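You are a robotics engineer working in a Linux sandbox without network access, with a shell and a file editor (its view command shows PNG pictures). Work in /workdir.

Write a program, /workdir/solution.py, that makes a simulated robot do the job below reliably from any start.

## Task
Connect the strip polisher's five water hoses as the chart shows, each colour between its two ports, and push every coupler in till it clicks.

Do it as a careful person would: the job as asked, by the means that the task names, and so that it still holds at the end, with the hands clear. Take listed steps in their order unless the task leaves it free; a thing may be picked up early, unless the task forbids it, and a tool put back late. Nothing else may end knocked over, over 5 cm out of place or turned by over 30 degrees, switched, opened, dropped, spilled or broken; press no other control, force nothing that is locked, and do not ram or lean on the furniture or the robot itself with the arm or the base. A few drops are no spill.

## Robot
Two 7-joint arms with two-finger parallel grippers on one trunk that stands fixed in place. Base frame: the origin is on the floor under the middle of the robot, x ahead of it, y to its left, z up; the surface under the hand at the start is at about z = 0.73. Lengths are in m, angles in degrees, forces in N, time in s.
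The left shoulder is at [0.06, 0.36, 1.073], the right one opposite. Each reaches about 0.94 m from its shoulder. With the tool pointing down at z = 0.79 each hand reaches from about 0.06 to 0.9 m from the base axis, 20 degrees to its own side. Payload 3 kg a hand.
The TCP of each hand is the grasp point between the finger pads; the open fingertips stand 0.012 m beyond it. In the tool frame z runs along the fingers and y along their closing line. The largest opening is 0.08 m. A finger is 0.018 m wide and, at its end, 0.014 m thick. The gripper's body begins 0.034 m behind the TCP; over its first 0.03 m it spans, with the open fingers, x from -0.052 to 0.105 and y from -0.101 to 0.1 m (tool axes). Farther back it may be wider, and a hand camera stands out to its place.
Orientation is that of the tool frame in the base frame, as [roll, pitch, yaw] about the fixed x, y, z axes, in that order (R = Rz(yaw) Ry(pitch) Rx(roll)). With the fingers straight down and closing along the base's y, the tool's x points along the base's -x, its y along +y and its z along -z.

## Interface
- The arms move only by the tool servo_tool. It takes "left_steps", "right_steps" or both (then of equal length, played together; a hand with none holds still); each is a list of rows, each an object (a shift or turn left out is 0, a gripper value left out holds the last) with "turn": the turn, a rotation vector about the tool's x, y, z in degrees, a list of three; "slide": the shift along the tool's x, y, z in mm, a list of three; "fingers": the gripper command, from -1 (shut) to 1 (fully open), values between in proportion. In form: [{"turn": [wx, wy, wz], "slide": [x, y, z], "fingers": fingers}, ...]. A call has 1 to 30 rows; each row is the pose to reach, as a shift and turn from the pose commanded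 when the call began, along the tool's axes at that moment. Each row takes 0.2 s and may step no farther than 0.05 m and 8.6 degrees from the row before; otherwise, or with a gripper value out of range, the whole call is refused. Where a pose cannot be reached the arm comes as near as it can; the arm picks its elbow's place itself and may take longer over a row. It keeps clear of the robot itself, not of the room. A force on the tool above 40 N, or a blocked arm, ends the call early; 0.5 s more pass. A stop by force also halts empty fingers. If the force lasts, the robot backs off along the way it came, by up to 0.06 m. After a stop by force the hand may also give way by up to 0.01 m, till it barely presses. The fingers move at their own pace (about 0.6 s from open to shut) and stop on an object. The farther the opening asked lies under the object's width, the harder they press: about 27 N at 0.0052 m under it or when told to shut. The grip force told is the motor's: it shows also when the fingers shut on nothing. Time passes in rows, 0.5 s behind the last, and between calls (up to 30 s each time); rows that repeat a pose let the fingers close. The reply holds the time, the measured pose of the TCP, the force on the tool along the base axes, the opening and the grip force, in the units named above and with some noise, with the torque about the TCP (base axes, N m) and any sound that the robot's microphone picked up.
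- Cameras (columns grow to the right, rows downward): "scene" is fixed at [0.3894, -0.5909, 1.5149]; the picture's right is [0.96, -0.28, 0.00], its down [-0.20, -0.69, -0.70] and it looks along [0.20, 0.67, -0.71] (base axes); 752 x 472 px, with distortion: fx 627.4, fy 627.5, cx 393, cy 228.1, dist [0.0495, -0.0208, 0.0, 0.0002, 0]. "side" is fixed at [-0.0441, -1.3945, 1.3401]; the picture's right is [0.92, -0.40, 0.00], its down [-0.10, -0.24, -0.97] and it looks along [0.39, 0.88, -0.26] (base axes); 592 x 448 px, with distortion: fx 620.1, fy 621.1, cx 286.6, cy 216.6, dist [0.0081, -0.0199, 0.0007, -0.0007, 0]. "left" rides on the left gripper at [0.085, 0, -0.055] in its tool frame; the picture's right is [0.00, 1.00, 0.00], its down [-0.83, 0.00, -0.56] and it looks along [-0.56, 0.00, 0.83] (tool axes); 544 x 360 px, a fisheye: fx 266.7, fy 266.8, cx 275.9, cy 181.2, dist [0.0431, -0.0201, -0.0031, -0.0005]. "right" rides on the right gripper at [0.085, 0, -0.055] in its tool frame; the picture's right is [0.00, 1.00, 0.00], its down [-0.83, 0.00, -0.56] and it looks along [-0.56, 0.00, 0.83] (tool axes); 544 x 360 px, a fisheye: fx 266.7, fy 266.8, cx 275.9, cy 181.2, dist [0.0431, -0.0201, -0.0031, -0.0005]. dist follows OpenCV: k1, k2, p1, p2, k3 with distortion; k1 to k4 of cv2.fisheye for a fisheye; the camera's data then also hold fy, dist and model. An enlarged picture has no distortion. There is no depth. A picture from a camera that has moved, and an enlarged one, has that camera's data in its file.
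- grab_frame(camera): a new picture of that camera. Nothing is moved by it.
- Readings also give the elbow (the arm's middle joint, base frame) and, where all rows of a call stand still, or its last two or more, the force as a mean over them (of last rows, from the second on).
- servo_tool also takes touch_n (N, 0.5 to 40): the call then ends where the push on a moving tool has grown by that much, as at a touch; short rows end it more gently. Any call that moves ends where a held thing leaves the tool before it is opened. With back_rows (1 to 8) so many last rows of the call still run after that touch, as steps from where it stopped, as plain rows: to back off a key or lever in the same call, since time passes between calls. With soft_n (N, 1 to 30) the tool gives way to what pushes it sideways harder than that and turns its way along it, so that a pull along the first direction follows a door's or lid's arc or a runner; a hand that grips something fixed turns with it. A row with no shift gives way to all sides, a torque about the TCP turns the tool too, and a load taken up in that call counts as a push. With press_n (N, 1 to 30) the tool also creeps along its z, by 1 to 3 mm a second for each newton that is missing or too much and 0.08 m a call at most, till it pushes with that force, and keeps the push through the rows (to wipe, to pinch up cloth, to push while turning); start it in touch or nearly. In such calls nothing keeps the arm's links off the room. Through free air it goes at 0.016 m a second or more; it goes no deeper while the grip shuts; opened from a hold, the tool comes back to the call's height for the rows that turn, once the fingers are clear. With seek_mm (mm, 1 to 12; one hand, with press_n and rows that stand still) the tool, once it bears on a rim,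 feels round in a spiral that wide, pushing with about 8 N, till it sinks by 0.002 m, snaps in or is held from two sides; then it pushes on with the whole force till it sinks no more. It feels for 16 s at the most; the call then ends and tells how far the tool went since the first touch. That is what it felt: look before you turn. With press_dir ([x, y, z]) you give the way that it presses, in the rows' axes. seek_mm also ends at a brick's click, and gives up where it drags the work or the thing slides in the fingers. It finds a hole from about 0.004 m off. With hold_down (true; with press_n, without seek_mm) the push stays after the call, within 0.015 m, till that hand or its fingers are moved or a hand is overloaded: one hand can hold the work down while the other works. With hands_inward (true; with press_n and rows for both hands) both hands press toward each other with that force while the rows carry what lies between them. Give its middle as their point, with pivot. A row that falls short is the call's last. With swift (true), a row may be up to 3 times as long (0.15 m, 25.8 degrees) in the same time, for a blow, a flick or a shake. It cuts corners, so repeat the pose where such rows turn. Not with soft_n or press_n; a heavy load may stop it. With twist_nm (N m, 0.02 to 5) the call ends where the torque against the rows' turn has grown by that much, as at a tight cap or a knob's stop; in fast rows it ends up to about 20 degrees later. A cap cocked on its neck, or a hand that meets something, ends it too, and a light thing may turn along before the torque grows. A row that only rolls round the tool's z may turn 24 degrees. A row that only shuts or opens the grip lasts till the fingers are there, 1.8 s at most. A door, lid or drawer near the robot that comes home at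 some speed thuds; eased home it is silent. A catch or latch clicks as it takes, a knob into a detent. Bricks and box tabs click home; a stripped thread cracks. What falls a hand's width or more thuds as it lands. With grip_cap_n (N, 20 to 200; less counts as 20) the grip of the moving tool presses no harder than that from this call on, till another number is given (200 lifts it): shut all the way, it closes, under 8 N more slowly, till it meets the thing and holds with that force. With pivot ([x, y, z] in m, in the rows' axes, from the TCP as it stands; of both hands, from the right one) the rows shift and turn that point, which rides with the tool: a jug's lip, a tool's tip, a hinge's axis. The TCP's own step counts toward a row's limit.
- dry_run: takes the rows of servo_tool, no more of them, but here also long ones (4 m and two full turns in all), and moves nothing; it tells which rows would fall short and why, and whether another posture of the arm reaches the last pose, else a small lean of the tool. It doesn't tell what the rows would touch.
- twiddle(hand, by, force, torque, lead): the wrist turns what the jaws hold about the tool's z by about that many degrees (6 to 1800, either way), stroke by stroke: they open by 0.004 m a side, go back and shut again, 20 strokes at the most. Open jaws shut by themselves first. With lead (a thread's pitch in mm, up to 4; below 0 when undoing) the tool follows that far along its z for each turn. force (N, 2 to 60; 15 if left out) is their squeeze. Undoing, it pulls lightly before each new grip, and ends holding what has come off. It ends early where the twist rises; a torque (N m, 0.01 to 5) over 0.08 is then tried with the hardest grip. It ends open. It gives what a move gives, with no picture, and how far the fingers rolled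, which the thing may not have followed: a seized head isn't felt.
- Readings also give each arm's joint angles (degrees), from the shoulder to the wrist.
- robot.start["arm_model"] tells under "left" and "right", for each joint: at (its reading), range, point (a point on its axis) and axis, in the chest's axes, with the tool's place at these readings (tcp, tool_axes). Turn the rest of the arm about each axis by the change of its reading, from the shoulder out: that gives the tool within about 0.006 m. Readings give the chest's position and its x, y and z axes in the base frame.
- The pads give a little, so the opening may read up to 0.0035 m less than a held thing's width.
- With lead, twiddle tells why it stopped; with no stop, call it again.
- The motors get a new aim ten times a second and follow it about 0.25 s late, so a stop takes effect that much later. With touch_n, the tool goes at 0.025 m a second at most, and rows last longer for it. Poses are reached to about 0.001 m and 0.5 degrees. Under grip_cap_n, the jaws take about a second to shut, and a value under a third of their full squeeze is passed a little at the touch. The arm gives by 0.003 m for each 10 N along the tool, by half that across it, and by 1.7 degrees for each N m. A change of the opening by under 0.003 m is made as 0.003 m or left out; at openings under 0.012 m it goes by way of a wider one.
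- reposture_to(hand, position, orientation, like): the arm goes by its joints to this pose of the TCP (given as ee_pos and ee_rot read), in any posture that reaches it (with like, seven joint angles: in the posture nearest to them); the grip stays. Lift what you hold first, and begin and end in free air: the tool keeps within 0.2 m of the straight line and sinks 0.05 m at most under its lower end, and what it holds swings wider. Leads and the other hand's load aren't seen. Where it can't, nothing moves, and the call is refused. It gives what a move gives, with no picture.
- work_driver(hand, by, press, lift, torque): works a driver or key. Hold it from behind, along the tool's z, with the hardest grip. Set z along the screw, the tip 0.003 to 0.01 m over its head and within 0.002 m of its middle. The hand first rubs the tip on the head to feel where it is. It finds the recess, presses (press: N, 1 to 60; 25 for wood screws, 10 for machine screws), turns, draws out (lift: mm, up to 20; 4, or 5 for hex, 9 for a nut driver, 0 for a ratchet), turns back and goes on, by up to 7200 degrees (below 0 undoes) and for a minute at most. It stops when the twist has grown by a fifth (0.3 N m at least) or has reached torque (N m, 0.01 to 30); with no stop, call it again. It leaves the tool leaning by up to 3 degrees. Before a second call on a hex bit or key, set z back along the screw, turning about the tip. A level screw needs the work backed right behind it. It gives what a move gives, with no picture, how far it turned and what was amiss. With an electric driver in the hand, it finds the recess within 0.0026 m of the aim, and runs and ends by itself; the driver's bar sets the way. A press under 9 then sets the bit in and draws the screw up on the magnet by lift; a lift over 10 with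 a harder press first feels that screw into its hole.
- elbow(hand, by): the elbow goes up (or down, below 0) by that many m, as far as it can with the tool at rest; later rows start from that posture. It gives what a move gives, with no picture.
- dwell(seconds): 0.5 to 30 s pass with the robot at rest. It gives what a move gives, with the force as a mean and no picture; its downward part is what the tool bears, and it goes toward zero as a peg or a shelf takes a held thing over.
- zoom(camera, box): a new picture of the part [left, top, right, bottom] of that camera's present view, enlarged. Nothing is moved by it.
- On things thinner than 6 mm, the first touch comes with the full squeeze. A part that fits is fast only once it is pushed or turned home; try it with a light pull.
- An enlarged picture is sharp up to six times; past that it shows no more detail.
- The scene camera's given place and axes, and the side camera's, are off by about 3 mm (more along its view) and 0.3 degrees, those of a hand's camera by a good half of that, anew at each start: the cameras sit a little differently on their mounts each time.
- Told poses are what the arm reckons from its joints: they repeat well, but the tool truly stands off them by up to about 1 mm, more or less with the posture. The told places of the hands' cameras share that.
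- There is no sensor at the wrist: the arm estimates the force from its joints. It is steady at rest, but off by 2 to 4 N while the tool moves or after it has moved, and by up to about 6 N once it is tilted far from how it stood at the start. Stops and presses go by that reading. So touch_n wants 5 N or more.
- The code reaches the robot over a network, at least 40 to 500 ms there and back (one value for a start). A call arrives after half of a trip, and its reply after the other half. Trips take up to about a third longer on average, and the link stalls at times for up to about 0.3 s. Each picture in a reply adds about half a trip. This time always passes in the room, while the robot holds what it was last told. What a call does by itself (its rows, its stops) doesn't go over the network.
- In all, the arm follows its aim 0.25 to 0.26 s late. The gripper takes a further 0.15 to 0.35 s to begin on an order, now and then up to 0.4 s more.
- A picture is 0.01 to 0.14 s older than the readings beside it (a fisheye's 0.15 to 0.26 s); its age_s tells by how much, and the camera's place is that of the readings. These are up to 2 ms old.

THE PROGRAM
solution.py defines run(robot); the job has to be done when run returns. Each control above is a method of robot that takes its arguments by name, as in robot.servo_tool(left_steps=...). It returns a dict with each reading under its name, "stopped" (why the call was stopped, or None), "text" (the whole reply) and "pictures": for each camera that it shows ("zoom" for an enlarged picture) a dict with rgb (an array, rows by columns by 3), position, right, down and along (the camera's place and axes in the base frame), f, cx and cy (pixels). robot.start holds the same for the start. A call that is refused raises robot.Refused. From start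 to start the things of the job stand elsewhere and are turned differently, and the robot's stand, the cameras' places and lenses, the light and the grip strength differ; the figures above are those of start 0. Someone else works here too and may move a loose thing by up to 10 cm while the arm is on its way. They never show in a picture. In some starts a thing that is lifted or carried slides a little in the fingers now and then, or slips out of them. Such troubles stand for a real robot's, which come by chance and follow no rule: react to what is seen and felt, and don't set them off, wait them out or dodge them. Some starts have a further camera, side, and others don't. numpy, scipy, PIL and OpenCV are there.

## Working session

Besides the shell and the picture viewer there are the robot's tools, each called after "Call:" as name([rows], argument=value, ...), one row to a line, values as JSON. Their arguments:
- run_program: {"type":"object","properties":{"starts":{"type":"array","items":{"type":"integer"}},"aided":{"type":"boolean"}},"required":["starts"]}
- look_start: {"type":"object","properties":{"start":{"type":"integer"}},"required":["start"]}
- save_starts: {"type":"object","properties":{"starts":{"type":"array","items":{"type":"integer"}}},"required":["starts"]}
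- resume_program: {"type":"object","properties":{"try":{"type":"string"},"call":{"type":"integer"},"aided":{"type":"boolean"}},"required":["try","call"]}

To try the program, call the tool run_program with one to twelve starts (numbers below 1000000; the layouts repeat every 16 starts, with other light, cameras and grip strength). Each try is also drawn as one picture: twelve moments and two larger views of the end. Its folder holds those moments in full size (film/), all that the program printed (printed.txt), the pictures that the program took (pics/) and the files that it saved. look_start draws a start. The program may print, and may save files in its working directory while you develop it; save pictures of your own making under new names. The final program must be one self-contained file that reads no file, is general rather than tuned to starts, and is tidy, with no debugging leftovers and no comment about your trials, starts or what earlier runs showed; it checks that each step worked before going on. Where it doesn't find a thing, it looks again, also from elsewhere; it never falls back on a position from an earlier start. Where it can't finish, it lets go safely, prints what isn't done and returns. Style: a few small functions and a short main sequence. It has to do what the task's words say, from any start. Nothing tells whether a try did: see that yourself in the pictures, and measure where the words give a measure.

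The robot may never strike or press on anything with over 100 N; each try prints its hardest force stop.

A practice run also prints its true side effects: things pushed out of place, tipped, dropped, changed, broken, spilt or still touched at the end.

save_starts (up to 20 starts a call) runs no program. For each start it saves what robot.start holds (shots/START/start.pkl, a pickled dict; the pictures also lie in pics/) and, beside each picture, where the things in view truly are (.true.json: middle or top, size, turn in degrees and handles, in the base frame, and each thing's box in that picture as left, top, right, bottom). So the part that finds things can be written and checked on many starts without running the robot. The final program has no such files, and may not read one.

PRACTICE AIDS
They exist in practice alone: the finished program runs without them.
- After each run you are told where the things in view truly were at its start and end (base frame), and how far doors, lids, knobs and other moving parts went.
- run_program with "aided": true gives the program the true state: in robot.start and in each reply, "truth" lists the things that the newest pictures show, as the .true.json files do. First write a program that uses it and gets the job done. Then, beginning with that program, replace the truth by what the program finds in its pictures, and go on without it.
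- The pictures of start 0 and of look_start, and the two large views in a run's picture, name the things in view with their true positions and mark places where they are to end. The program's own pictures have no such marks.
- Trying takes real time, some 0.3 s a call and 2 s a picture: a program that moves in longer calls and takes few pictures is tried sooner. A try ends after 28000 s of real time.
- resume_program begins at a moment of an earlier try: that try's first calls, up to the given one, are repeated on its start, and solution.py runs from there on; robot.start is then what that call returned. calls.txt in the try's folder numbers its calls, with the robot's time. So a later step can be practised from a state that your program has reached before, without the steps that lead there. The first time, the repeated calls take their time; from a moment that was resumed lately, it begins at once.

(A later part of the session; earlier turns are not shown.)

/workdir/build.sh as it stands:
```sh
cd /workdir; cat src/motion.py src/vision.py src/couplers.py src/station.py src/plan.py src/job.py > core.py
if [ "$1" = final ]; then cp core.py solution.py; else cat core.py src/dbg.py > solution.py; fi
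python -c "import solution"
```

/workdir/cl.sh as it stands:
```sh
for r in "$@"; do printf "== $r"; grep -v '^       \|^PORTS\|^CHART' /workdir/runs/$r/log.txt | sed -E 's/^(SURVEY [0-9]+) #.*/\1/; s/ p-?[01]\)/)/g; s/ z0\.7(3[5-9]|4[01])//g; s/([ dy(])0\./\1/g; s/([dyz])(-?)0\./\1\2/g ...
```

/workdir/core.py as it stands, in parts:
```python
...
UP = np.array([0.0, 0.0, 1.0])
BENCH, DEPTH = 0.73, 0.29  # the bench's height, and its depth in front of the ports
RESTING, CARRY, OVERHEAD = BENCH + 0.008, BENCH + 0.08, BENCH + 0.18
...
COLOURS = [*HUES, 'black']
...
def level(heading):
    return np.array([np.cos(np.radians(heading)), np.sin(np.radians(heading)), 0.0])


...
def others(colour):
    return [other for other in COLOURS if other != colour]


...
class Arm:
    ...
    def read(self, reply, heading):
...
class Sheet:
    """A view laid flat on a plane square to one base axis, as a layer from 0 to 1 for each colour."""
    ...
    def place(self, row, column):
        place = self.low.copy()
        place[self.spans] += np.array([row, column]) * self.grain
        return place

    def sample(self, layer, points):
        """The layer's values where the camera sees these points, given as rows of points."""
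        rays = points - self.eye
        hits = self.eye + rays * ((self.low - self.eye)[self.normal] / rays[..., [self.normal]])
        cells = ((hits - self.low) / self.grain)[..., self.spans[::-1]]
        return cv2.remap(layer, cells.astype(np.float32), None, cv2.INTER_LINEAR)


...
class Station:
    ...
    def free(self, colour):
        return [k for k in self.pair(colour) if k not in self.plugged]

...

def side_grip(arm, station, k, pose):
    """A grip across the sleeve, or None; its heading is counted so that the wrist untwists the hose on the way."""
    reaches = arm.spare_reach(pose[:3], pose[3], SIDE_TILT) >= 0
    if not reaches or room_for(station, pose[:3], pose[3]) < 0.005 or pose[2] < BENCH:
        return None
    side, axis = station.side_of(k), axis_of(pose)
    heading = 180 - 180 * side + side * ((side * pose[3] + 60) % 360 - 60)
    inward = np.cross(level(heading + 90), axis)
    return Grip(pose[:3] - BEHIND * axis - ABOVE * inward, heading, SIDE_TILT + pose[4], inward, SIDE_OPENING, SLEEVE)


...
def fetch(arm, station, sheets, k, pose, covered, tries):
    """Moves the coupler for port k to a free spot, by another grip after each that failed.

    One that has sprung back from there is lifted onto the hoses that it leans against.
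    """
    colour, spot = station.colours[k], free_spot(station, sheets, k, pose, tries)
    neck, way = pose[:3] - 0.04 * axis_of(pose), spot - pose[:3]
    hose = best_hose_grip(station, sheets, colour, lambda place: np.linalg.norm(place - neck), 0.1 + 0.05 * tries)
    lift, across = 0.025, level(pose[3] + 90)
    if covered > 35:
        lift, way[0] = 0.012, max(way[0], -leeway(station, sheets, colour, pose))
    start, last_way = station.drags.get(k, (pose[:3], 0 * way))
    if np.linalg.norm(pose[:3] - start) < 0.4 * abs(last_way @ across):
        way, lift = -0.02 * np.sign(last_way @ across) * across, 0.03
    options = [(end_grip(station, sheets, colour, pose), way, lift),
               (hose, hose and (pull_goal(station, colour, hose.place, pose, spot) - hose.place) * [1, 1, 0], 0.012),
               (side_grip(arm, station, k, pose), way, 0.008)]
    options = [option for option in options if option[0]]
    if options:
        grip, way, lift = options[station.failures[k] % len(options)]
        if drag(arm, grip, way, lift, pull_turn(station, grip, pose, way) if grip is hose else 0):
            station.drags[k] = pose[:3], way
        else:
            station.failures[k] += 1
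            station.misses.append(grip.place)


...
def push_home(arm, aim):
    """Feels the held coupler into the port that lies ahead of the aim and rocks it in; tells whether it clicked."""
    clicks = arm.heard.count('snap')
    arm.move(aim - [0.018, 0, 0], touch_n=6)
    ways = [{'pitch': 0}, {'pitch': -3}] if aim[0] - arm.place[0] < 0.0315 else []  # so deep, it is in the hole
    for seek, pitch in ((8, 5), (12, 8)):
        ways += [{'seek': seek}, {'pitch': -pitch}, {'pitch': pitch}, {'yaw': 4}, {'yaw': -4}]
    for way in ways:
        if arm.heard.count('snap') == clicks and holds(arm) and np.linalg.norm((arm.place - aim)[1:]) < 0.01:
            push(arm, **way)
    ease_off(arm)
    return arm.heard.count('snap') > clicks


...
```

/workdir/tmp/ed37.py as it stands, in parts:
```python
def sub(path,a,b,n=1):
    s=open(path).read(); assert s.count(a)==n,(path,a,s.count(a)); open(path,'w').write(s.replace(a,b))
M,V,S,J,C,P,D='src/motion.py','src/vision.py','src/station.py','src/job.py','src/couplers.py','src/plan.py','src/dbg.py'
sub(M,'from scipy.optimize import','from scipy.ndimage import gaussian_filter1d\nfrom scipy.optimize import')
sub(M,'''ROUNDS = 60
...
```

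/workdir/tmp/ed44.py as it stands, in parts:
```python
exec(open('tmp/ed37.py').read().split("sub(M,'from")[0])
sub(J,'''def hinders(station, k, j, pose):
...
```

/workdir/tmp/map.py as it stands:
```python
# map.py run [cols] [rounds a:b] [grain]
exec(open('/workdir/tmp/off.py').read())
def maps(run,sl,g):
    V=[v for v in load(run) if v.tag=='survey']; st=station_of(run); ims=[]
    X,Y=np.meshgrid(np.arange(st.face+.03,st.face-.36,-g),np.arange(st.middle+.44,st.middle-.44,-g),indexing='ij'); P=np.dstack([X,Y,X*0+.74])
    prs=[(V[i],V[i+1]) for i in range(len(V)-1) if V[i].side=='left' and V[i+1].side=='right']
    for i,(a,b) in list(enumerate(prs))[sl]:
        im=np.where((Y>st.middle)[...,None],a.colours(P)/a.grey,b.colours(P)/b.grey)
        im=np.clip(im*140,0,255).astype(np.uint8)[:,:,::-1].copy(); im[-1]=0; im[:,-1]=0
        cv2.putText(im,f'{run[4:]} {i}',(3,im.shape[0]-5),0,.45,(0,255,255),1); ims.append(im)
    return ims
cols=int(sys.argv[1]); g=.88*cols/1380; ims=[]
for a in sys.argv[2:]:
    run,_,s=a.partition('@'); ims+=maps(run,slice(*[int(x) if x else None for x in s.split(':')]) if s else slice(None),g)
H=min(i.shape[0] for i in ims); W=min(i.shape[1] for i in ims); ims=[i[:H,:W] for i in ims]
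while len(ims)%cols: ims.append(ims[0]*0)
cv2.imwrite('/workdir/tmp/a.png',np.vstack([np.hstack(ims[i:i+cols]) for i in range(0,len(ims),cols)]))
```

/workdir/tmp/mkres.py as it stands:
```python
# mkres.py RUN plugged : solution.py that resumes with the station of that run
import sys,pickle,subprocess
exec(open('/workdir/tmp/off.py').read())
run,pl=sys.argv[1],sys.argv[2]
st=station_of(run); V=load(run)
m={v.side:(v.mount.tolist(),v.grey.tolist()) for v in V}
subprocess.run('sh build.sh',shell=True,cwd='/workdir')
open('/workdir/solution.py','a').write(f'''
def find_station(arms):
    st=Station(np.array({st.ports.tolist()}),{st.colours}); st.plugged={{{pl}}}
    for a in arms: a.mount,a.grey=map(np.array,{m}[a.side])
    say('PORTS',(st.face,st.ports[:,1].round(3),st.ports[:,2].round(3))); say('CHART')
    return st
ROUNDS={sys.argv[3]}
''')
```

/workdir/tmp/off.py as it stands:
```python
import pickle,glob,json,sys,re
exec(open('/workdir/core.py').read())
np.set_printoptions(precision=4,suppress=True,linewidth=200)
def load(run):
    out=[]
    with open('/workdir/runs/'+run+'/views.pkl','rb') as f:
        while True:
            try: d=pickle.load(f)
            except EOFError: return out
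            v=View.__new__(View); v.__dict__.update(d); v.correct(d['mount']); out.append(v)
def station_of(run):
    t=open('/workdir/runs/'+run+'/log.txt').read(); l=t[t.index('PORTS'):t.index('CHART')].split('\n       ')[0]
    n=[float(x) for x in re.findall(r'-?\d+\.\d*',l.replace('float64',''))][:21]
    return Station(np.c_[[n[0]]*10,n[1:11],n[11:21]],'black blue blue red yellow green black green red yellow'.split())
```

```bash
cd /workdir && awk '/^SURVEY 17 /,/POP/' runs/049_start277/log.txt | cut -c1-130 | sed -E 's/ +/ /g; s/ q \[.*//' | tail -n +4; awk '/^SURVEY 22 /,/Dfail/' runs/044_start197/log.txt | cut -c1-130 | sed -E 's/ +/ /g; s/ q \[.*//' | tail -n +9 | head -14;  awk '/^SURVEY 19 /,/PUSH/' runs/049_start277/log.txt | cut -c1-130 | sed -E 's/ +/ /g; s/ q \[.*//' | tail -n 10; python tmp/map.py 3 049_start277@15:21:1 049_start229@13:16:1
```

```text
 I l green (d0.112 y0.386 z0.740 h72 p-0) r-1 
 l #469 955.4 [0.555 0.39 0.91 ] [162. -10.] err [-0.7 -0.1 0.2] 0.1 -0.1 F [ 1.1 -2.4 -0.6] w 0.0355
 l #470 957.1 [0.555 0.39 0.806] [162. -10.] err [-0.1 -0.7 0.2] 0.0 0.2 F [ 1.4 -1.4 -2.1] w 0.0355
 l #471 958.2 [0.559 0.388 0.778] [162. -10.] err [0.1 0.4 0.1] 0.1 0.1 F [ 0.7 -1.3 -0.1] w 0.0357
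 l #472 961.4 [0.563 0.387 0.754] [162. -10.] err [0.2 0.2 1.4] -0.0 -0.1 F [ 1.6 -1.8 2.8] w 0.0357
 l #473 962.2 [0.564 0.387 0.756] [162. -10.] err [-0.6 0.3 -0.5] 0.1 -0.1 F [-0.2 -1.3 2.3] w 0.0358
 l #474 963.5 [0.563 0.387 0.755] [162. -10.] err [0.5 0. 0.5] -0.5 -0.1 F [-0.7 -1.2 4.9] w 0.0269
 E
 l #475 965.1 [0.553 0.382 0.778] [161. -10.] err [ 0.1 -0.4 -1.5] -0.0 0.1 F [ 0.2 -1.7 -3.3] w 0.0269
 l #476 967.1 [0.492 0.351 0.778] [162. -10.] err [43.3 20. 0.1] -0.5 0.3 F [ 6.3 0.4 -0.5] w 0.0269
 l #477 968.4 [0.553 0.381 0.777] [161. -10.] err [-2. 0.1 -0.6] 0.7 -0.1 F [ 0.3 -0.8 -1.8] w 0.0269
 SNAG (d0.127 y0.382 z0.776)
 l #478 971.3 [0.542 0.377 0.828] [162. -10.] err [ 3.1 1.8 -6.7] -0.4 0.2 F [ 5.4 -0.2 -5.1] w 0.0269
 l #479 972.5 [0.548 0.38 0.797] [162. -10.] err [-2.4 -0.3 1. ] 0.2 -0.3 F [ 1.1 -1.8 -1.1] w 0.0269
 SNAG (d0.132 y0.380 z0.798)
 l #480 976.4 [0.546 0.38 0.751] [162. -10.] err [ 0.3 -0.2 4.6] 0.0 0.0 F [ 1.4 -0.4 -0.6] w 0.0269
 l #481 977.1 [0.546 0.38 0.757] [162. -10.] err [-0.1 0. -0.2] 0.0 -0.1 F [ 0.9 -1.3 -1.5] w 0.0269
 l #482 978.3 [0.546 0.38 0.757] [162. -11.] err [ 0. -0.1 0.1] -0.0 0.0 F [ 0.7 -2. -0.5] w 0.0398
 l #483 981.0 [0.542 0.381 0.811] [162. -11.] err [ 0.2 -0.8 -1.2] -0.0 0.1 F [ 1.6 -2.7 -2.1] w 0.0398
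 l #484 983.2 [0.542 0.38 0.91 ] [162. -10.] err [ 1.9 -1.2 -73.2] -0.7 0.3 F [ 4.1 -0.1 -5.3] w 0.0699
 CAUGHT
 l #485 984.9 [0.569 0.378 0.837] [161. -10.] err [-2.8 2.5 2.7] 0.9 -0.4 F [-1.3 -1.6 -1.1] w 0.0698
 l #486 986.7 [0.566 0.381 0.91 ] [162. -11.] err [ 1.5 -1.8 -52.6] -0.6 0.5 F [ 3.3 -2. -5.2] w 0.0699
 CAUGHT
 l #487 988.3 [0.589 0.366 0.857] [162. -10.] err [-0.7 1.2 1.6] 0.4 -0.3 F [-0.5 -2.1 -0.7] w 0.0699
 l #488 989.9 [0.588 0.367 0.91 ] [162. -10.] err [ -0.1 0.4 -41.3] -0.3 0.4 F [ 2.5 -0.9 -5.2] w 0.0701
 CAUGHT
 l #489 991.4 [0.612 0.359 0.869] [162. -10.] err [0.2 0.2 1.1] 0.7 -0.2 F [-1.6 -0.7 -6.7] w 0.0701
 l #490 993.0 [0.612 0.36 0.91 ] [162. -10.] err [ -1.2 0.6 -33.4] -0.1 0.1 F [-0.7 0.3 -8.8] w 0.0701
 CAUGHT
 l #491 994.5 [0.588 0.37 0.877] [162. -10.] err [ 1.8 -0.9 1.2] -0.2 -0.3 F [ 0.9 -2. -5.6] w 0.0701
 POP 994.5
 l #515 1159.8 [0.568 0.387 0.756] [174. -10.] err [ 0. -0.3 -0.5] -0.0 0.2 F [ 1. 1. -0.5] w 0.0359
 l #516 1161.4 [0.568 0.387 0.756] [174. -10.] err [ 0. -0.5 0.6] 0.0 -0.2 F [-0.1 0.4 0.4] w 0.027
 E
 l #517 1163.2 [0.557 0.383 0.78 ] [174. -10.] err [-0.1 0. -1. ] 0.0 0.0 F [ 1.5 0.4 -2.1] w 0.027
 POP 1163.2
 l #518 1165.4 [0.49 0.362 0.78 ] [174. -10.] err [46.1 13.5 0.5] -0.4 -0.1 F [ 0.8 -0.5 -0.8] w 0.027
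 l #519 1166.8 [0.556 0.383 0.779] [174. -10.] err [ 0.4 1.1 -0.9] 0.3 -0.1 F [-0.9 -1.2 -1.6] w 0.027
 SNAG (d0.121 y0.384 z0.778)
 l #520 1169.8 [0.547 0.381 0.83 ] [174. -10.] err [0.2 0. 0.1] 0.0 0.1 F [ 1.1 0.7 -2.5] w 0.027
 l #521 1172.2 [0.49 0.362 0.83 ] [174. -10.] err [35.3 12. 0.3] -0.8 -0.5 F [ 4.8 3.1 -4.7] w 0.027
 l #522 1173.8 [0.547 0.381 0.83 ] [174. -10.] err [-1.9 -0.9 -0.3] 0.7 0.4 F [-0.9 -0.5 -0.6] w 0.027
 SNAG (d0.133 y0.380 z0.830)
 l #524 1180.9 [0.545 0.38 0.753] [175. -10.] err [0. 0.5 3.4] -0.0 -0.1 F [-0.2 0. 0.2] w 0.027
 l #525 1181.9 [0.545 0.38 0.757] [175. -10.] err [-0.2 -0.2 -0.2] 0.0 -0.0 F [-0.9 -0.2 -0.3] w 0.027
 l #600 1168.2 [0.435 0.389 0.8 ] [233. 33.] err [-0. -0.7 -0.2] 0.0 0.2 F [ 2.6 0.1 -4.7] w 0.0162
 l #601 1173.5 [0.553 0.398 0.81 ] [310. 35.] err [0.1 0.3 0. ] -0.1 0.2 F [ 1.9 -1.8 -1.9] w 0.0162
 l #602 1176.1 [0.603 0.398 0.81 ] [360. 35.] err [-0.6 -0.1 -0.1] -0.3 0.1 F [ 0.1 -1.8 0. ] w 0.0162
 l #603 1177.9 [0.628 0.398 0.792] [360. 35.] err [0.7 0.6 0.5] 0.1 -0.2 F [ 0.6 -1.2 0.2] w 0.0162
 l #604 1179.6 [0.66 0.398 0.792] [360. 35.] err [-13.3 0.1 -0.8] 0.0 0.0 F [-0.2 -2.6 -0.4] w 0.016
 rock [0, 0, 0] [0.6484 0.3979 0.789 ] [-23.9 -4.9 -4.1] 0.016 None
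 rock [0, -3, 0] [0.6526 0.3986 0.7871] [-25.7 -3.9 -6.4] 0.0152 None
 l #607 1200.7 [0.653 0.399 0.787] [361. 34.] err [ 4.3 -1.7 -9.4] 0.0 1.3 F [-21.1 -2.2 -1.5] w 0.0152
 l #608 1201.5 [0.651 0.397 0.778] [361. 35.] err [ 6.3 0.2 -0. ] -0.2 0.4 F [-1.1 -0.1 -3.8] w 0.0152
 PUSH False -21 -1 -14 n3
```

View /workdir/tmp/a.png

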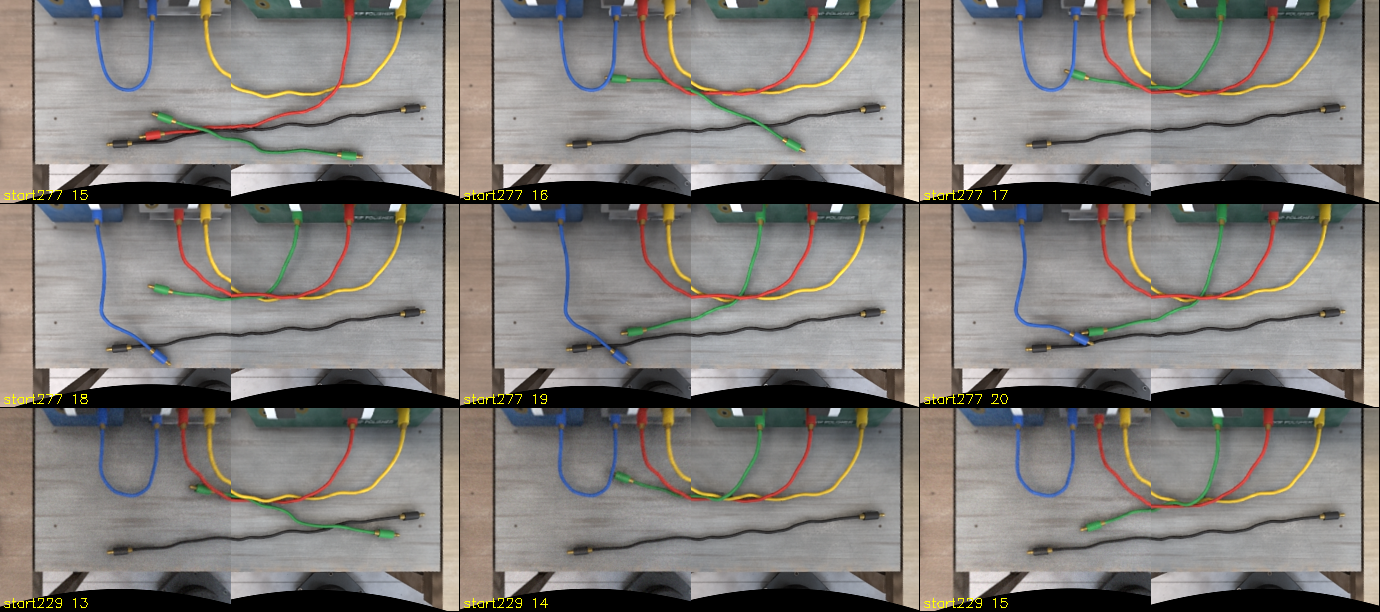

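```bash
cd /workdir && sed -n '/^class Sheet/,/^def /p' src/*.py | head -60; cat > tmp/hook.py <<'E'
exec(open('/workdir/tmp/off.py').read())
N=0
for run in sys.argv[1:]:
    try: V=[v for v in load(run) if v.tag=='survey']; st=station_of(run)
    except Exception as e: continue
    prs=[(V[i],V[i+1]) for i in range(len(V)-1) if V[i].side=='left' and V[i+1].side=='right']
    T=open(f'/workdir/runs/{run}/log.txt').read().split('\nSURVEY ')[1:]
    for i,(t,pr) in enumerate(zip(T,prs)):
        if not re.search(r'\n  E\n',t): continue
        head=t.split('\n')[0]; st.plugged=set(eval(re.search(r'plugged (\[.*?\])',head)[1]))
        m=re.findall(r'  I [lr] (\w+) \(d(\S+) y(\S+) z(\S+) h(\d+)',t)[-1]
        pose=np.array([st.face-float(m[1]),float(m[2]),float(m[3]),float(m[4]),0])
        loops=[c for c in others(m[0]) if not st.free(c)]
        bad=' '.join(re.findall('SNAG|POP|CAUGHT|Dfail',t)); N+=1
        if not loops:
            if bad: print(run[4:],i,m[0],'no loops',bad)
            continue
        v=pr[0] if pose[1]>st.middle else pr[1]
        sh=Sheet(v,pose[:3]*[1,1,0]+[-.08,-.08,RESTING],pose[:3]*[1,1,0]+[.08,.08,RESTING],.001)
        al=np.arange(-.03,.0351,.001)
        pts=(pose[:3]*[1,1,0]+(BENCH+.042)*UP+np.outer(al,level(pose[3])))[None]
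        s=np.max([sh.sample(sh.layers[c],pts)[0] for c in loops],axis=0)
        hit=al[s>.6]
        if len(hit) or bad: print(run[4:],'L%d'%(int(run.split('start')[1])%16),i,*m[:3],'h'+m[4],'hit',(hit[[0,-1]]*1000).round() if len(hit) else '-',*re.findall(r'COV\d+|D \S+',t),bad,flush=True)
print(N)
E
(ls runs | grep -E '^0(33|38|39|40|41|44|49)_' | xargs -P 2 -n 41 python tmp/hook.py) | sort -k2,2 -s
```

```text
class Sheet:
    """A view laid flat on a plane square to one base axis, as a layer from 0 to 1 for each colour."""

    def __init__(self, view, low, high, grain):
        self.eye, self.low, self.grain = view.eye, np.array(low, float), grain
        self.normal = int(np.argmin(np.subtract(high, low)))
        self.spans = [axis for axis in range(3) if axis != self.normal]
        ticks = [np.arange(a, b + grain / 2, grain) for a, b in zip(low, high)]
        self.points = np.stack(np.meshgrid(*ticks, indexing='ij'), -1).squeeze(self.normal)
        rgb = view.colours(self.points) / view.grey
        light = self.light = rgb.mean(2)
        tint = rgb @ np.exp(2j * np.pi * np.arange(3) / 3) / (3 * light + 0.03)
        self.brass = (tint * np.exp(-0.5j)).real
        hue, strength = np.angle(tint, deg=True), np.abs(tint)
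        layers = {name: ramp(strength, 0.07, 0.19) * ramp(np.abs(wrap(hue - HUES[name])), 26, 16) for name in HUES}
        ground = cv2.medianBlur(np.clip(light * 100, 5, 255).astype(np.uint8), 2 * int(0.025 / grain) + 1) / 100
        grey = ramp(strength, 0.12, 0.07) * (light > 0.05)
        gloss = np.ones((2 * int(0.003 / grain) + 1,) * 2)
        dark = cv2.morphologyEx(ramp(light / ground, 0.8, 0.6) * grey, cv2.MORPH_CLOSE, gloss)
        layers['black'] = np.minimum(dark, grey)
        self.layers = {name: cv2.GaussianBlur(layer.astype(np.float32), (0, 0), 0.0007 / grain)
                       for name, layer in layers.items()}

    def place(self, row, column):
        place = self.low.copy()
        place[self.spans] += np.array([row, column]) * self.grain
        return place

    def sample(self, layer, points):
        """The layer's values where the camera sees these points, given as rows of points."""
        rays = points - self.eye
        hits = self.eye + rays * ((self.low - self.eye)[self.normal] / rays[..., [self.normal]])
        cells = ((hits - self.low) / self.grain)[..., self.spans[::-1]]
        return cv2.remap(layer, cells.astype(np.float32), None, cv2.INTER_LINEAR)


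def find_rings(view, face):
323
334
start81 6 yellow no loops SNAG
start139 6 yellow no loops SNAG SNAG Dfail
start155 6 yellow no loops SNAG
start91 6 yellow no loops SNAG
start171 6 yellow no loops SNAG
start123 6 yellow no loops SNAG
start129 L1 14 green 0.274 -0.005 h132 hit [-24.  13.] D -66,120 
start129 L1 22 black 0.113 0.527 h98 hit [-25. -25.] D 47,-28 
start155 L11 14 green 0.231 0.338 h85 hit [-18. -15.] D -35,72 
start156 L12 13 green 0.231 -0.027 h262 hit [-23. -19.] COV139 D -31,-60 
start108 L12 14 green 0.202 -0.067 h258 hit [-25.  13.] COV161 D -2,-36 
start172 L12 13 green 0.232 -0.027 h263 hit [-23. -19.] COV96 D -32,-60 
start127 L15 16 green 0.136 0.323 h80 hit [33. 35.] D 64,-40 
start82 L2 16 green 0.222 -0.164 h259 hit [-30.   6.] COV72 COV52 D -22,-44 
start82 L2 17 green 0.199 -0.207 h259 hit [-30. -30.] COV203 D -11,-28 
start82 L2 18 green 0.185 -0.234 h262 hit [-30. -30.] COV147 D 27,44 
start178 L2 19 green 0.188 -0.094 h259 hit [-22. -18.] COV84 D 12,-48 
start178 L2 20 green 0.199 -0.140 h260 hit [-28. -24.] COV36 D 1,-36 
start114 L2 17 green 0.191 -0.093 h261 hit [-24.  14.] COV54 COV55 D 9,-56 
start115 L3 12 green 0.215 -0.006 h265 hit [-22.  17.] COV80 COV68 D -15,-44 
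start85 L5 9 yellow 0.122 0.394 h81 hit [ 8. 12.] COV207 COV79 D -2,-44 D 589.7 CAUGHT CAUGHT CAUGHT CAUGHT CAUGHT POP
start85 L5 18 red 0.226 0.384 h93 hit [-17.  23.] COV89 COV86 D -54,-36 
start85 L5 23 black 0.243 0.455 h94 hit [-17. -15.] D -43,100 
start149 L5 12 green 0.112 0.374 h72 hit [25. 30.] D 72,-36 
start149 L5 14 black 0.243 0.456 h93 hit [-20. -17.] D -43,100 
start101 L5 18 green 0.073 0.409 h76 hit [-16. -11.] COV288 POP SNAG SNAG Dfail
start181 L5 18 green 0.126 0.379 h79 hit [23. 28.] D 62,-32 
start181 L5 20 black 0.242 0.456 h94 hit [-16. -16.] D -42,100 
start117 L5 16 green 0.130 0.374 h123 hit [-6. 34.] D 66,-36 
start117 L5 18 black 0.244 0.459 h94 hit [-23. -20.] D -44,96 
start197 L5 22 yellow 0.110 0.387 h84 hit [13. 18.] POP SNAG SNAG Dfail
start197 L5 24 yellow 0.129 0.384 h88 hit - COV93 SNAG SNAG Dfail
start213 L5 17 green 0.123 0.382 h77 hit [21. 25.] D 65,-32 
start133 L5 13 green 0.099 0.372 h69 hit [25. 30.] D 105,-60 
start229 L5 14 green 0.100 0.377 h69 hit [20. 25.] D 80,-40 
start229 L5 16 black 0.242 0.456 h96 hit [-18. -15.] D -42,100 
start245 L5 11 red 0.201 0.400 h84 hit [-16.  26.] COV91 D 25,-20 
start245 L5 12 red 0.224 0.382 h91 hit [-17.  25.] D 16,-28 
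start245 L5 15 green 0.132 0.379 h83 hit [25. 30.] D 60,-32 
start245 L5 17 black 0.243 0.455 h92 hit [-17. -16.] D -43,100 
start261 L5 16 green 0.113 0.379 h72 hit [22. 27.] D 71,-36 
start277 L5 17 green 0.112 0.386 h72 hit [12. 17.] D 995.9 SNAG SNAG CAUGHT CAUGHT CAUGHT CAUGHT POP Dfail
start277 L5 22 black 0.245 0.457 h98 hit [-21. -18.] D -45,100 
start86 L6 12 green 0.233 0.337 h88 hit [-20. -19.] D -37,72 
start150 L6 12 green 0.233 0.337 h87 hit [-20. -18.] D -37,72 
start118 L6 12 green 0.233 0.336 h89 hit [-20. -18.] D -33,72 
start134 L6 13 green 0.233 0.335 h87 hit [-16.  23.] D -37,72 
start134 L6 15 green 0.170 0.262 h85 hit [-13. -13.] COV62 COV60 D 22,-28 
start151 L7 15 green 0.220 0.258 h107 hit [-13. -11.] COV81 D 28,-20 
start167 L7 14 green 0.196 0.132 h263 hit [-2. 35.] D 12,-120 
start167 L7 15 green 0.207 0.012 h263 hit [-10.  30.] COV45 D 1,-32 
start183 L7 15 black 0.275 0.214 h122 hit [-19. -14.] COV70 D -67,120 
start88 L8 15 black 0.251 0.359 h92 hit [-22. -22.] D -51,96 
start104 L8 11 red 0.211 0.278 h85 hit [-14.  28.] D -43,-20 
start104 L8 13 green 0.240 0.259 h94 hit [-11.  -7.] D -52,4 
start137 L9 15 black 0.249 0.389 h94 hit [-26. -22.] D -49,64 
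start89 L9 15 black 0.249 0.389 h96 hit [-27. -22.] D -49,64 
start105 L9 14 black 0.249 0.390 h94 hit [-23. -20.] D -49,64 
start121 L9 15 black 0.249 0.388 h95 hit [-26. -23.] D -49,64 
start169 L9 14 black 0.249 0.389 h95 hit [-22. -19.] D -49,68 
```

```bash
cd /workdir && cat > tmp/deep.py <<'E'
import re,sys,glob,collections,numpy as np
C=collections.Counter()
for run in sorted(sum([glob.glob(f'runs/{p}_*') for p in sys.argv[1:]],[])):
    L=open(run+'/log.txt').read().split('\n')
    for i,l in enumerate(L):
        if l.startswith('  PUSH'):
            j=i
            while not (re.search(r'err .* touch_n',L[j]) and 'press_n' not in L[j]): j-=1
            e=[float(x) for x in re.search(r'err \[(.*?)\]',L[j])[1].split()]
            aim=np.array([float(x) for x in re.search(r'\[(.*?)\]',L[j])[1].split()])+[.018,0,0]
            if 'rock' not in L[j+1]: continue
            n=int(l.split()[-1][1:]); C[n]+=1
            s=''
            for x in L[j+1:i]:
                if 'rock' in x: s+=' R'+str(((np.array([float(v) for v in re.findall(r'\[(.*?)\]',x)[1].split()])-aim)*1000).round().astype(int).tolist())
                elif 'press_n' in x: s+=' SEEK'+str([float(v) for v in re.search(r'err \[(.*?)\]',x)[1].split()])
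            k=next(x for x in L[j::-1] if re.match(r'  S\d',x))
            if n>1 or len(sys.argv)==2: print(run[9:],k,round(e[0]-18,1),s.replace(' ','').replace(']','] '),l)
print(sorted(C.items()))
E
python tmp/deep.py 049
```

```text
start169   S11 -31.2 R[-31,-1,0] R[-30,-1,0] SEEK[7.0,0.7,2.0] R[-18,0,0]    PUSH True -18 n4
start169   S13 -28.1 R[-27,0,-1] R[-27,0,-2] SEEK[1.2,2.1,1.6] R[-24,3,1] R[-19,2,1]    PUSH True -20 n5
start169   S12 -27.0 R[-21,1,-1]    PUSH True -21 n1
start169   S9 -31.4 R[-21,1,0]    PUSH True -22 n1
start172   S8 -29.8 R[-21,0,-1]    PUSH True -21 n1
start172   S8 -29.2 R[-21,0,0]    PUSH True -21 n1
start172   S6 -30.6 R[-23,0,-1]    PUSH True -23 n1
start172   S12 -29.2 R[-21,0,0]    PUSH True -21 n1
start172   S8 -30.1 R[-21,0,0]    PUSH True -22 n1
start174   S9 -30.4 R[-20,-1,0]    PUSH True -20 n1
start174   S8 -28.2 R[-19,-1,0]    PUSH True -20 n1
start174   S5 -28.5 R[-19,-1,0]    PUSH True -20 n1
start174   S9 -27.1 R[-21,-1,-1]    PUSH True -21 n1
start180   S5 -26.0 R[-25,1,0] R[-21,1,0]    PUSH True -21 n2
start180   S5 -30.4 R[-23,-1,2] R[-18,-1,1]    PUSH True -18 n2
start180   S7 -31.2 R[-19,0,1]    PUSH True -20 n1
start180   S13 -31.1 R[-19,0,0]    PUSH True -19 n1
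start180   S12 -31.5 R[-19,0,0]    PUSH True -20 n1
start180   S9 -25.3 R[-19,-1,0]    PUSH True -19 n1
start183   S8 -31.1 R[-21,0,1]    PUSH True -21 n1
start194   S8 -29.8 R[-20,1,0]    PUSH True -21 n1
start194   S8 -29.6 R[-21,1,0]    PUSH True -22 n1
start229   S10 -31.2 R[-21,-1,0]    PUSH True -20 n1
start229   S7 -25.5 R[-20,0,-1]    PUSH True -20 n1
start229   S7 -28.3 R[-20,-1,0]    PUSH True -20 n1
start229   S13 -25.9 R[-20,-1,-1]    PUSH True -20 n1
start229   S8 -30.5 R[-20,0,0]    PUSH True -20 n1
start245   S9 -29.7 R[-23,-1,-1]    PUSH True -23 n1
start245   S13 -29.5 R[-21,0,0] R[-14,0,0] SEEK[0.0,-1.0,0.8] R[-14,-1,1]    PUSH True -14 n4
start245   S6 -30.9 R[-21,0,-1]    PUSH True -20 n1
start277   S7 -28.7 R[-27,1,-1] R[-27,1,-1] SEEK[0.7,-1.5,1.7] R[-23,0,0]    PUSH True -21 n4
start277   S12 -31.3 R[-19,0,1]    PUSH True -19 n1
start277   S10 -31.3 R[-30,0,-3] R[-25,1,-5] SEEK[4.3,-1.7,-9.4]    PUSH False -21 -1 -14 n3
start277   S11 -29.6 R[-25,0,0] R[-24,0,0] SEEK[1.0,2.8,3.6] R[-16,1,2]    PUSH True -16 n4
[(1, 26), (2, 2), (3, 1), (4, 4), (5, 1)]
```

```bash
cd /workdir && cat > tmp/ed45.py <<'E'
exec(open('tmp/ed37.py').read().split("sub(M,'from")[0])
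sub(J,'''    ways = [{'pitch': 0}, {'pitch': -3}] if aim[0] - arm.place[0] < 0.0315 else []  # so deep, it is in the hole
''','''    ways = [{}] if aim[0] - arm.place[0] < 0.0315 else []  # a tip this deep is in the hole: a plain push comes first
''')
sub(J,'''    options = [option for option in options if option[0]]
''','''    if spanned(station, sheets, pose):
        options.append(options.pop(0))
    options = [option for option in options if option[0]]
''')
sub(P,'''def side_grip(''','''def spanned(station, sheets, pose):
    """Whether a plugged hose hangs across a coupler near the ports, so that a pinch of its ends would hook into it."""
    above = np.r_[pose[:2], BENCH + 0.042] + np.linspace(-0.019, 0.019, 20)[None, :, None] * level(pose[3])
    sheet = min(sheets, key=lambda sheet: abs(sheet.eye[1] - pose[1]))
    hung = [sheet.sample(sheet.layers[colour], above).max() for colour in COLOURS if not station.free(colour)]
    return station.face - pose[0] < 0.15 and max(hung, default=0) > 0.6


def side_grip(''')
E
python tmp/ed45.py && python tmp/mkres.py 049_start277 1,2,3,4,7,8,9 3 && awk 'length>120' core.py; grep -h "^SURVEY 17 " runs/049_start277/log.txt | cut -c1-70; grep -h "^SURVEY 22 " runs/044_start197/log.txt | cut -c1-70;  grep -h "^SURVEY 18 " runs/038_start101/log.txt | cut -c1-70
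```

```text
SURVEY 17 #463 t944.4 plugged [1, 2, 3, 4, 7, 8, 9] 5gre(d0.112 y0.384
SURVEY 22 #505 t1138.1 plugged [1, 2, 3, 8, 9] 4yel(d0.110 y0.385 z0.7
SURVEY 18 #501 t1091.7 plugged [1, 2, 3, 4, 7, 8, 9] 5gre(d0.072 y0.40
```

Call:
resume_program(try="049_start277", call=463)

```text
start 277: the program ran to its end; ended at 1100 s after 75 calls; force stops 0; side effects: none; picture: runs/050_start277/film.png
truly, at the start (base frame, m): blue hose middle [0.653, 0.276, 0.734]; blue coupler middle [0.652, 0.433, 0.738], turned -7.0 degrees; blue coupler middle [0.653, 0.118, 0.738], turned -6.0 degrees; yellow hose middle [0.571, 0.209, 0.734]; yellow coupler middle [0.563, 0.482, 0.738], turned -5.0 degrees; yellow coupler middle [0.576, -0.063, 0.738], turned -4.0 degrees; red hose middle [0.529, 0.235, 0.734]; red coupler middle [0.52, 0.487, 0.738], turned -1.0 degrees; red coupler middle [0.537, -0.018, 0.738], turned 0.0 degrees; black hose middle [0.468, 0.177, 0.734]; black coupler middle [0.434, 0.457, 0.738], turned -1.0 degrees; black coupler middle [0.503, -0.103, 0.738], turned 5.0 degrees; green hose middle [0.464, 0.163, 0.737]; green coupler middle [0.544, 0.326, 0.739], turned -129.0 degrees; green coupler middle [0.42, -0.012, 0.738], turned 2.0 degrees
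truly, at the end (base frame, m): blue hose middle [0.581, 0.44, 0.777]; blue coupler middle [0.666, 0.487, 0.782], turned -91.0 degrees; blue coupler middle [0.666, 0.396, 0.782], turned -89.0 degrees; yellow hose middle [0.564, 0.122, 0.753]; yellow coupler middle [0.666, 0.308, 0.781], turned -61.0 degrees; yellow coupler middle [0.666, -0.064, 0.782], turned 177.0 degrees; red hose middle [0.564, 0.184, 0.767]; red coupler middle [0.666, 0.352, 0.781], turned -47.0 degrees; red coupler middle [0.666, 0.021, 0.782], turned 161.0 degrees; black hose middle [0.485, 0.276, 0.734]; black coupler middle [0.478, 0.558, 0.738], turned 2.0 degrees; black coupler middle [0.488, -0.006, 0.738], turned 1.0 degrees; green hose middle [0.574, 0.184, 0.77]; green coupler middle [0.666, 0.265, 0.782], turned -91.0 degrees; green coupler middle [0.666, 0.105, 0.782], turned -91.0 degrees; slotted rail middle [0.433, 0.82, 0.742], turned -89.0 degrees
Not done: the black hose is not plugged into port 1, counted from the left.
Not done: the black hose is not plugged into port 7, counted from the left.
END 1099.5 8
```

```bash
cd /workdir && sh cl.sh 050_start277; python tmp/mkres.py 044_start197 1,2,3,8,9 3
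```

```text
== 050_start277
0 grn d112 y386 h72 r-1 Hd125 y328 h260 no Dfail 65,-55
1 grn d154 y378 h83 S5 OK2
2 ASIDE blk d245 y458 h95 E D -45,100 END 1099.5 [1, 2, 3, 4, 5, 7, 8, 9]
```

Call:
resume_program(try="044_start197", call=505)

```text
start 197: the program ran to its end; ended at 1336 s after 100 calls; force stops 0; side effects: none; picture: runs/051_start197/film.png
truly, at the start (base frame, m): blue hose middle [0.653, 0.276, 0.734]; blue coupler middle [0.652, 0.433, 0.738], turned -7.0 degrees; blue coupler middle [0.653, 0.118, 0.738], turned -6.0 degrees; yellow hose middle [0.571, 0.209, 0.734]; yellow coupler middle [0.563, 0.481, 0.738], turned -5.0 degrees; yellow coupler middle [0.576, -0.063, 0.738], turned -4.0 degrees; red hose middle [0.529, 0.235, 0.734]; red coupler middle [0.52, 0.487, 0.738], turned -1.0 degrees; red coupler middle [0.537, -0.018, 0.738], turned 0.0 degrees; black hose middle [0.468, 0.177, 0.734]; black coupler middle [0.435, 0.457, 0.738], turned -1.0 degrees; black coupler middle [0.503, -0.104, 0.738], turned 5.0 degrees; green hose middle [0.464, 0.163, 0.737]; green coupler middle [0.544, 0.326, 0.739], turned -129.0 degrees; green coupler middle [0.42, -0.012, 0.738], turned 2.0 degrees
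truly, at the end (base frame, m): blue hose middle [0.526, 0.466, 0.764]; blue coupler middle [0.666, 0.486, 0.782], turned -88.0 degrees; blue coupler middle [0.467, 0.361, 0.741], turned -167.0 degrees; yellow hose middle [0.547, 0.117, 0.745]; yellow coupler middle [0.495, 0.376, 0.738], turned 40.0 degrees; yellow coupler middle [0.666, -0.065, 0.782], turned 166.0 degrees; red hose middle [0.565, 0.187, 0.756]; red coupler middle [0.666, 0.352, 0.782], turned -65.0 degrees; red coupler middle [0.666, 0.02, 0.782], turned -155.0 degrees; black hose middle [0.464, 0.177, 0.734]; black coupler middle [0.433, 0.457, 0.738], turned 3.0 degrees; black coupler middle [0.503, -0.104, 0.738], turned 8.0 degrees; green hose middle [0.514, 0.244, 0.739]; green coupler middle [0.462, 0.415, 0.738], turned -151.0 degrees; green coupler middle [0.509, 0.065, 0.738], turned -10.0 degrees; slotted rail middle [0.433, 0.82, 0.742], turned -89.0 degrees
Not done: the black hose is not plugged into port 1, counted from the left.
Not done: the blue hose is not plugged into port 3, counted from the left.
Not done: the yellow hose is not plugged into port 5, counted from the left.
Not done: the green hose is not plugged into port 6, counted from the left.
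Not done: the black hose is not plugged into port 7, counted from the left.
Not done: the green hose is not plugged into port 8, counted from the left.
END 1335.9 4
```

```bash
cd /workdir && sh cl.sh 051_start197; python tmp/mkres.py 038_start101 1,2,3,4,7,8,9 3
```

```text
== 051_start197
0 yel d110 y387 h84 r3 E SNAG d123 y385 z779 SNAG d128 y384 z800 CAUGHT Dfail 74,-20
1 yel d125 y385 h87 r4 E POP 1235.0 Dfail 63,-20 SEAT [2] 9:0.8
2 ASIDE yel d131 y385 h87 r4 COV69 E D 57,-16 END 1335.9 [1, 3, 8, 9]
```

Call:
resume_program(try="038_start101", call=501)

```text
start 101: the program ran to its end; ended at 1344 s after 140 calls; force stops 0; side effects: none; picture: runs/052_start101/film.png
truly, at the start (base frame, m): blue hose middle [0.653, 0.276, 0.734]; blue coupler middle [0.652, 0.433, 0.738], turned -7.0 degrees; blue coupler middle [0.653, 0.118, 0.738], turned -6.0 degrees; yellow hose middle [0.571, 0.209, 0.734]; yellow coupler middle [0.563, 0.481, 0.738], turned -5.0 degrees; yellow coupler middle [0.576, -0.063, 0.738], turned -4.0 degrees; red hose middle [0.529, 0.235, 0.734]; red coupler middle [0.52, 0.487, 0.738], turned -1.0 degrees; red coupler middle [0.537, -0.018, 0.738], turned 0.0 degrees; black hose middle [0.468, 0.177, 0.734]; black coupler middle [0.435, 0.457, 0.738], turned -1.0 degrees; black coupler middle [0.503, -0.104, 0.738], turned 5.0 degrees; green hose middle [0.464, 0.163, 0.737]; green coupler middle [0.544, 0.326, 0.739], turned -129.0 degrees; green coupler middle [0.42, -0.012, 0.738], turned 2.0 degrees
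truly, at the end (base frame, m): blue hose middle [0.554, 0.437, 0.753]; blue coupler middle [0.666, 0.486, 0.782], turned -89.0 degrees; blue coupler middle [0.571, 0.321, 0.739], turned -145.0 degrees; yellow hose middle [0.58, 0.112, 0.759]; yellow coupler middle [0.666, 0.308, 0.782], turned -61.0 degrees; yellow coupler middle [0.666, -0.065, 0.782], turned 164.0 degrees; red hose middle [0.564, 0.184, 0.764]; red coupler middle [0.666, 0.351, 0.782], turned -83.0 degrees; red coupler middle [0.666, 0.02, 0.782], turned -168.0 degrees; black hose middle [0.457, 0.177, 0.734]; black coupler middle [0.415, 0.456, 0.738], turned 1.0 degrees; black coupler middle [0.503, -0.102, 0.738], turned 4.0 degrees; green hose middle [0.571, 0.225, 0.763]; green coupler middle [0.514, 0.391, 0.74], turned 23.0 degrees; green coupler middle [0.666, 0.105, 0.782], turned -91.0 degrees; slotted rail middle [0.433, 0.82, 0.742], turned -89.0 degrees
Not done: the black hose is not plugged into port 1, counted from the left.
Not done: the blue hose is not plugged into port 3, counted from the left.
Not done: the green hose is not plugged into port 6, counted from the left.
Not done: the black hose is not plugged into port 7, counted from the left.
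END 1343.6 6
```

```bash
cd /workdir && sh cl.sh 052_start101; sh build.sh
```

```text
== 052_start101
0 grn d073 y409 z742 h76 p-9 r-22 COV288 E SNAG d123 y391 z763 POP 1126.8 SNAG d146 y381 z813 Dfail 115,-48 SEAT [2] 1:1.1 AGAIN 1 S5 SEAT [2] 4:0.8
1 ASIDE grn d155 y391 h109 p-6 COV41 S no Dfail 37,-20
2 ASIDE grn d158 y389 h111 p-5 E D 38,-20 END 1343.6 [1, 3, 4, 7, 8, 9]
```

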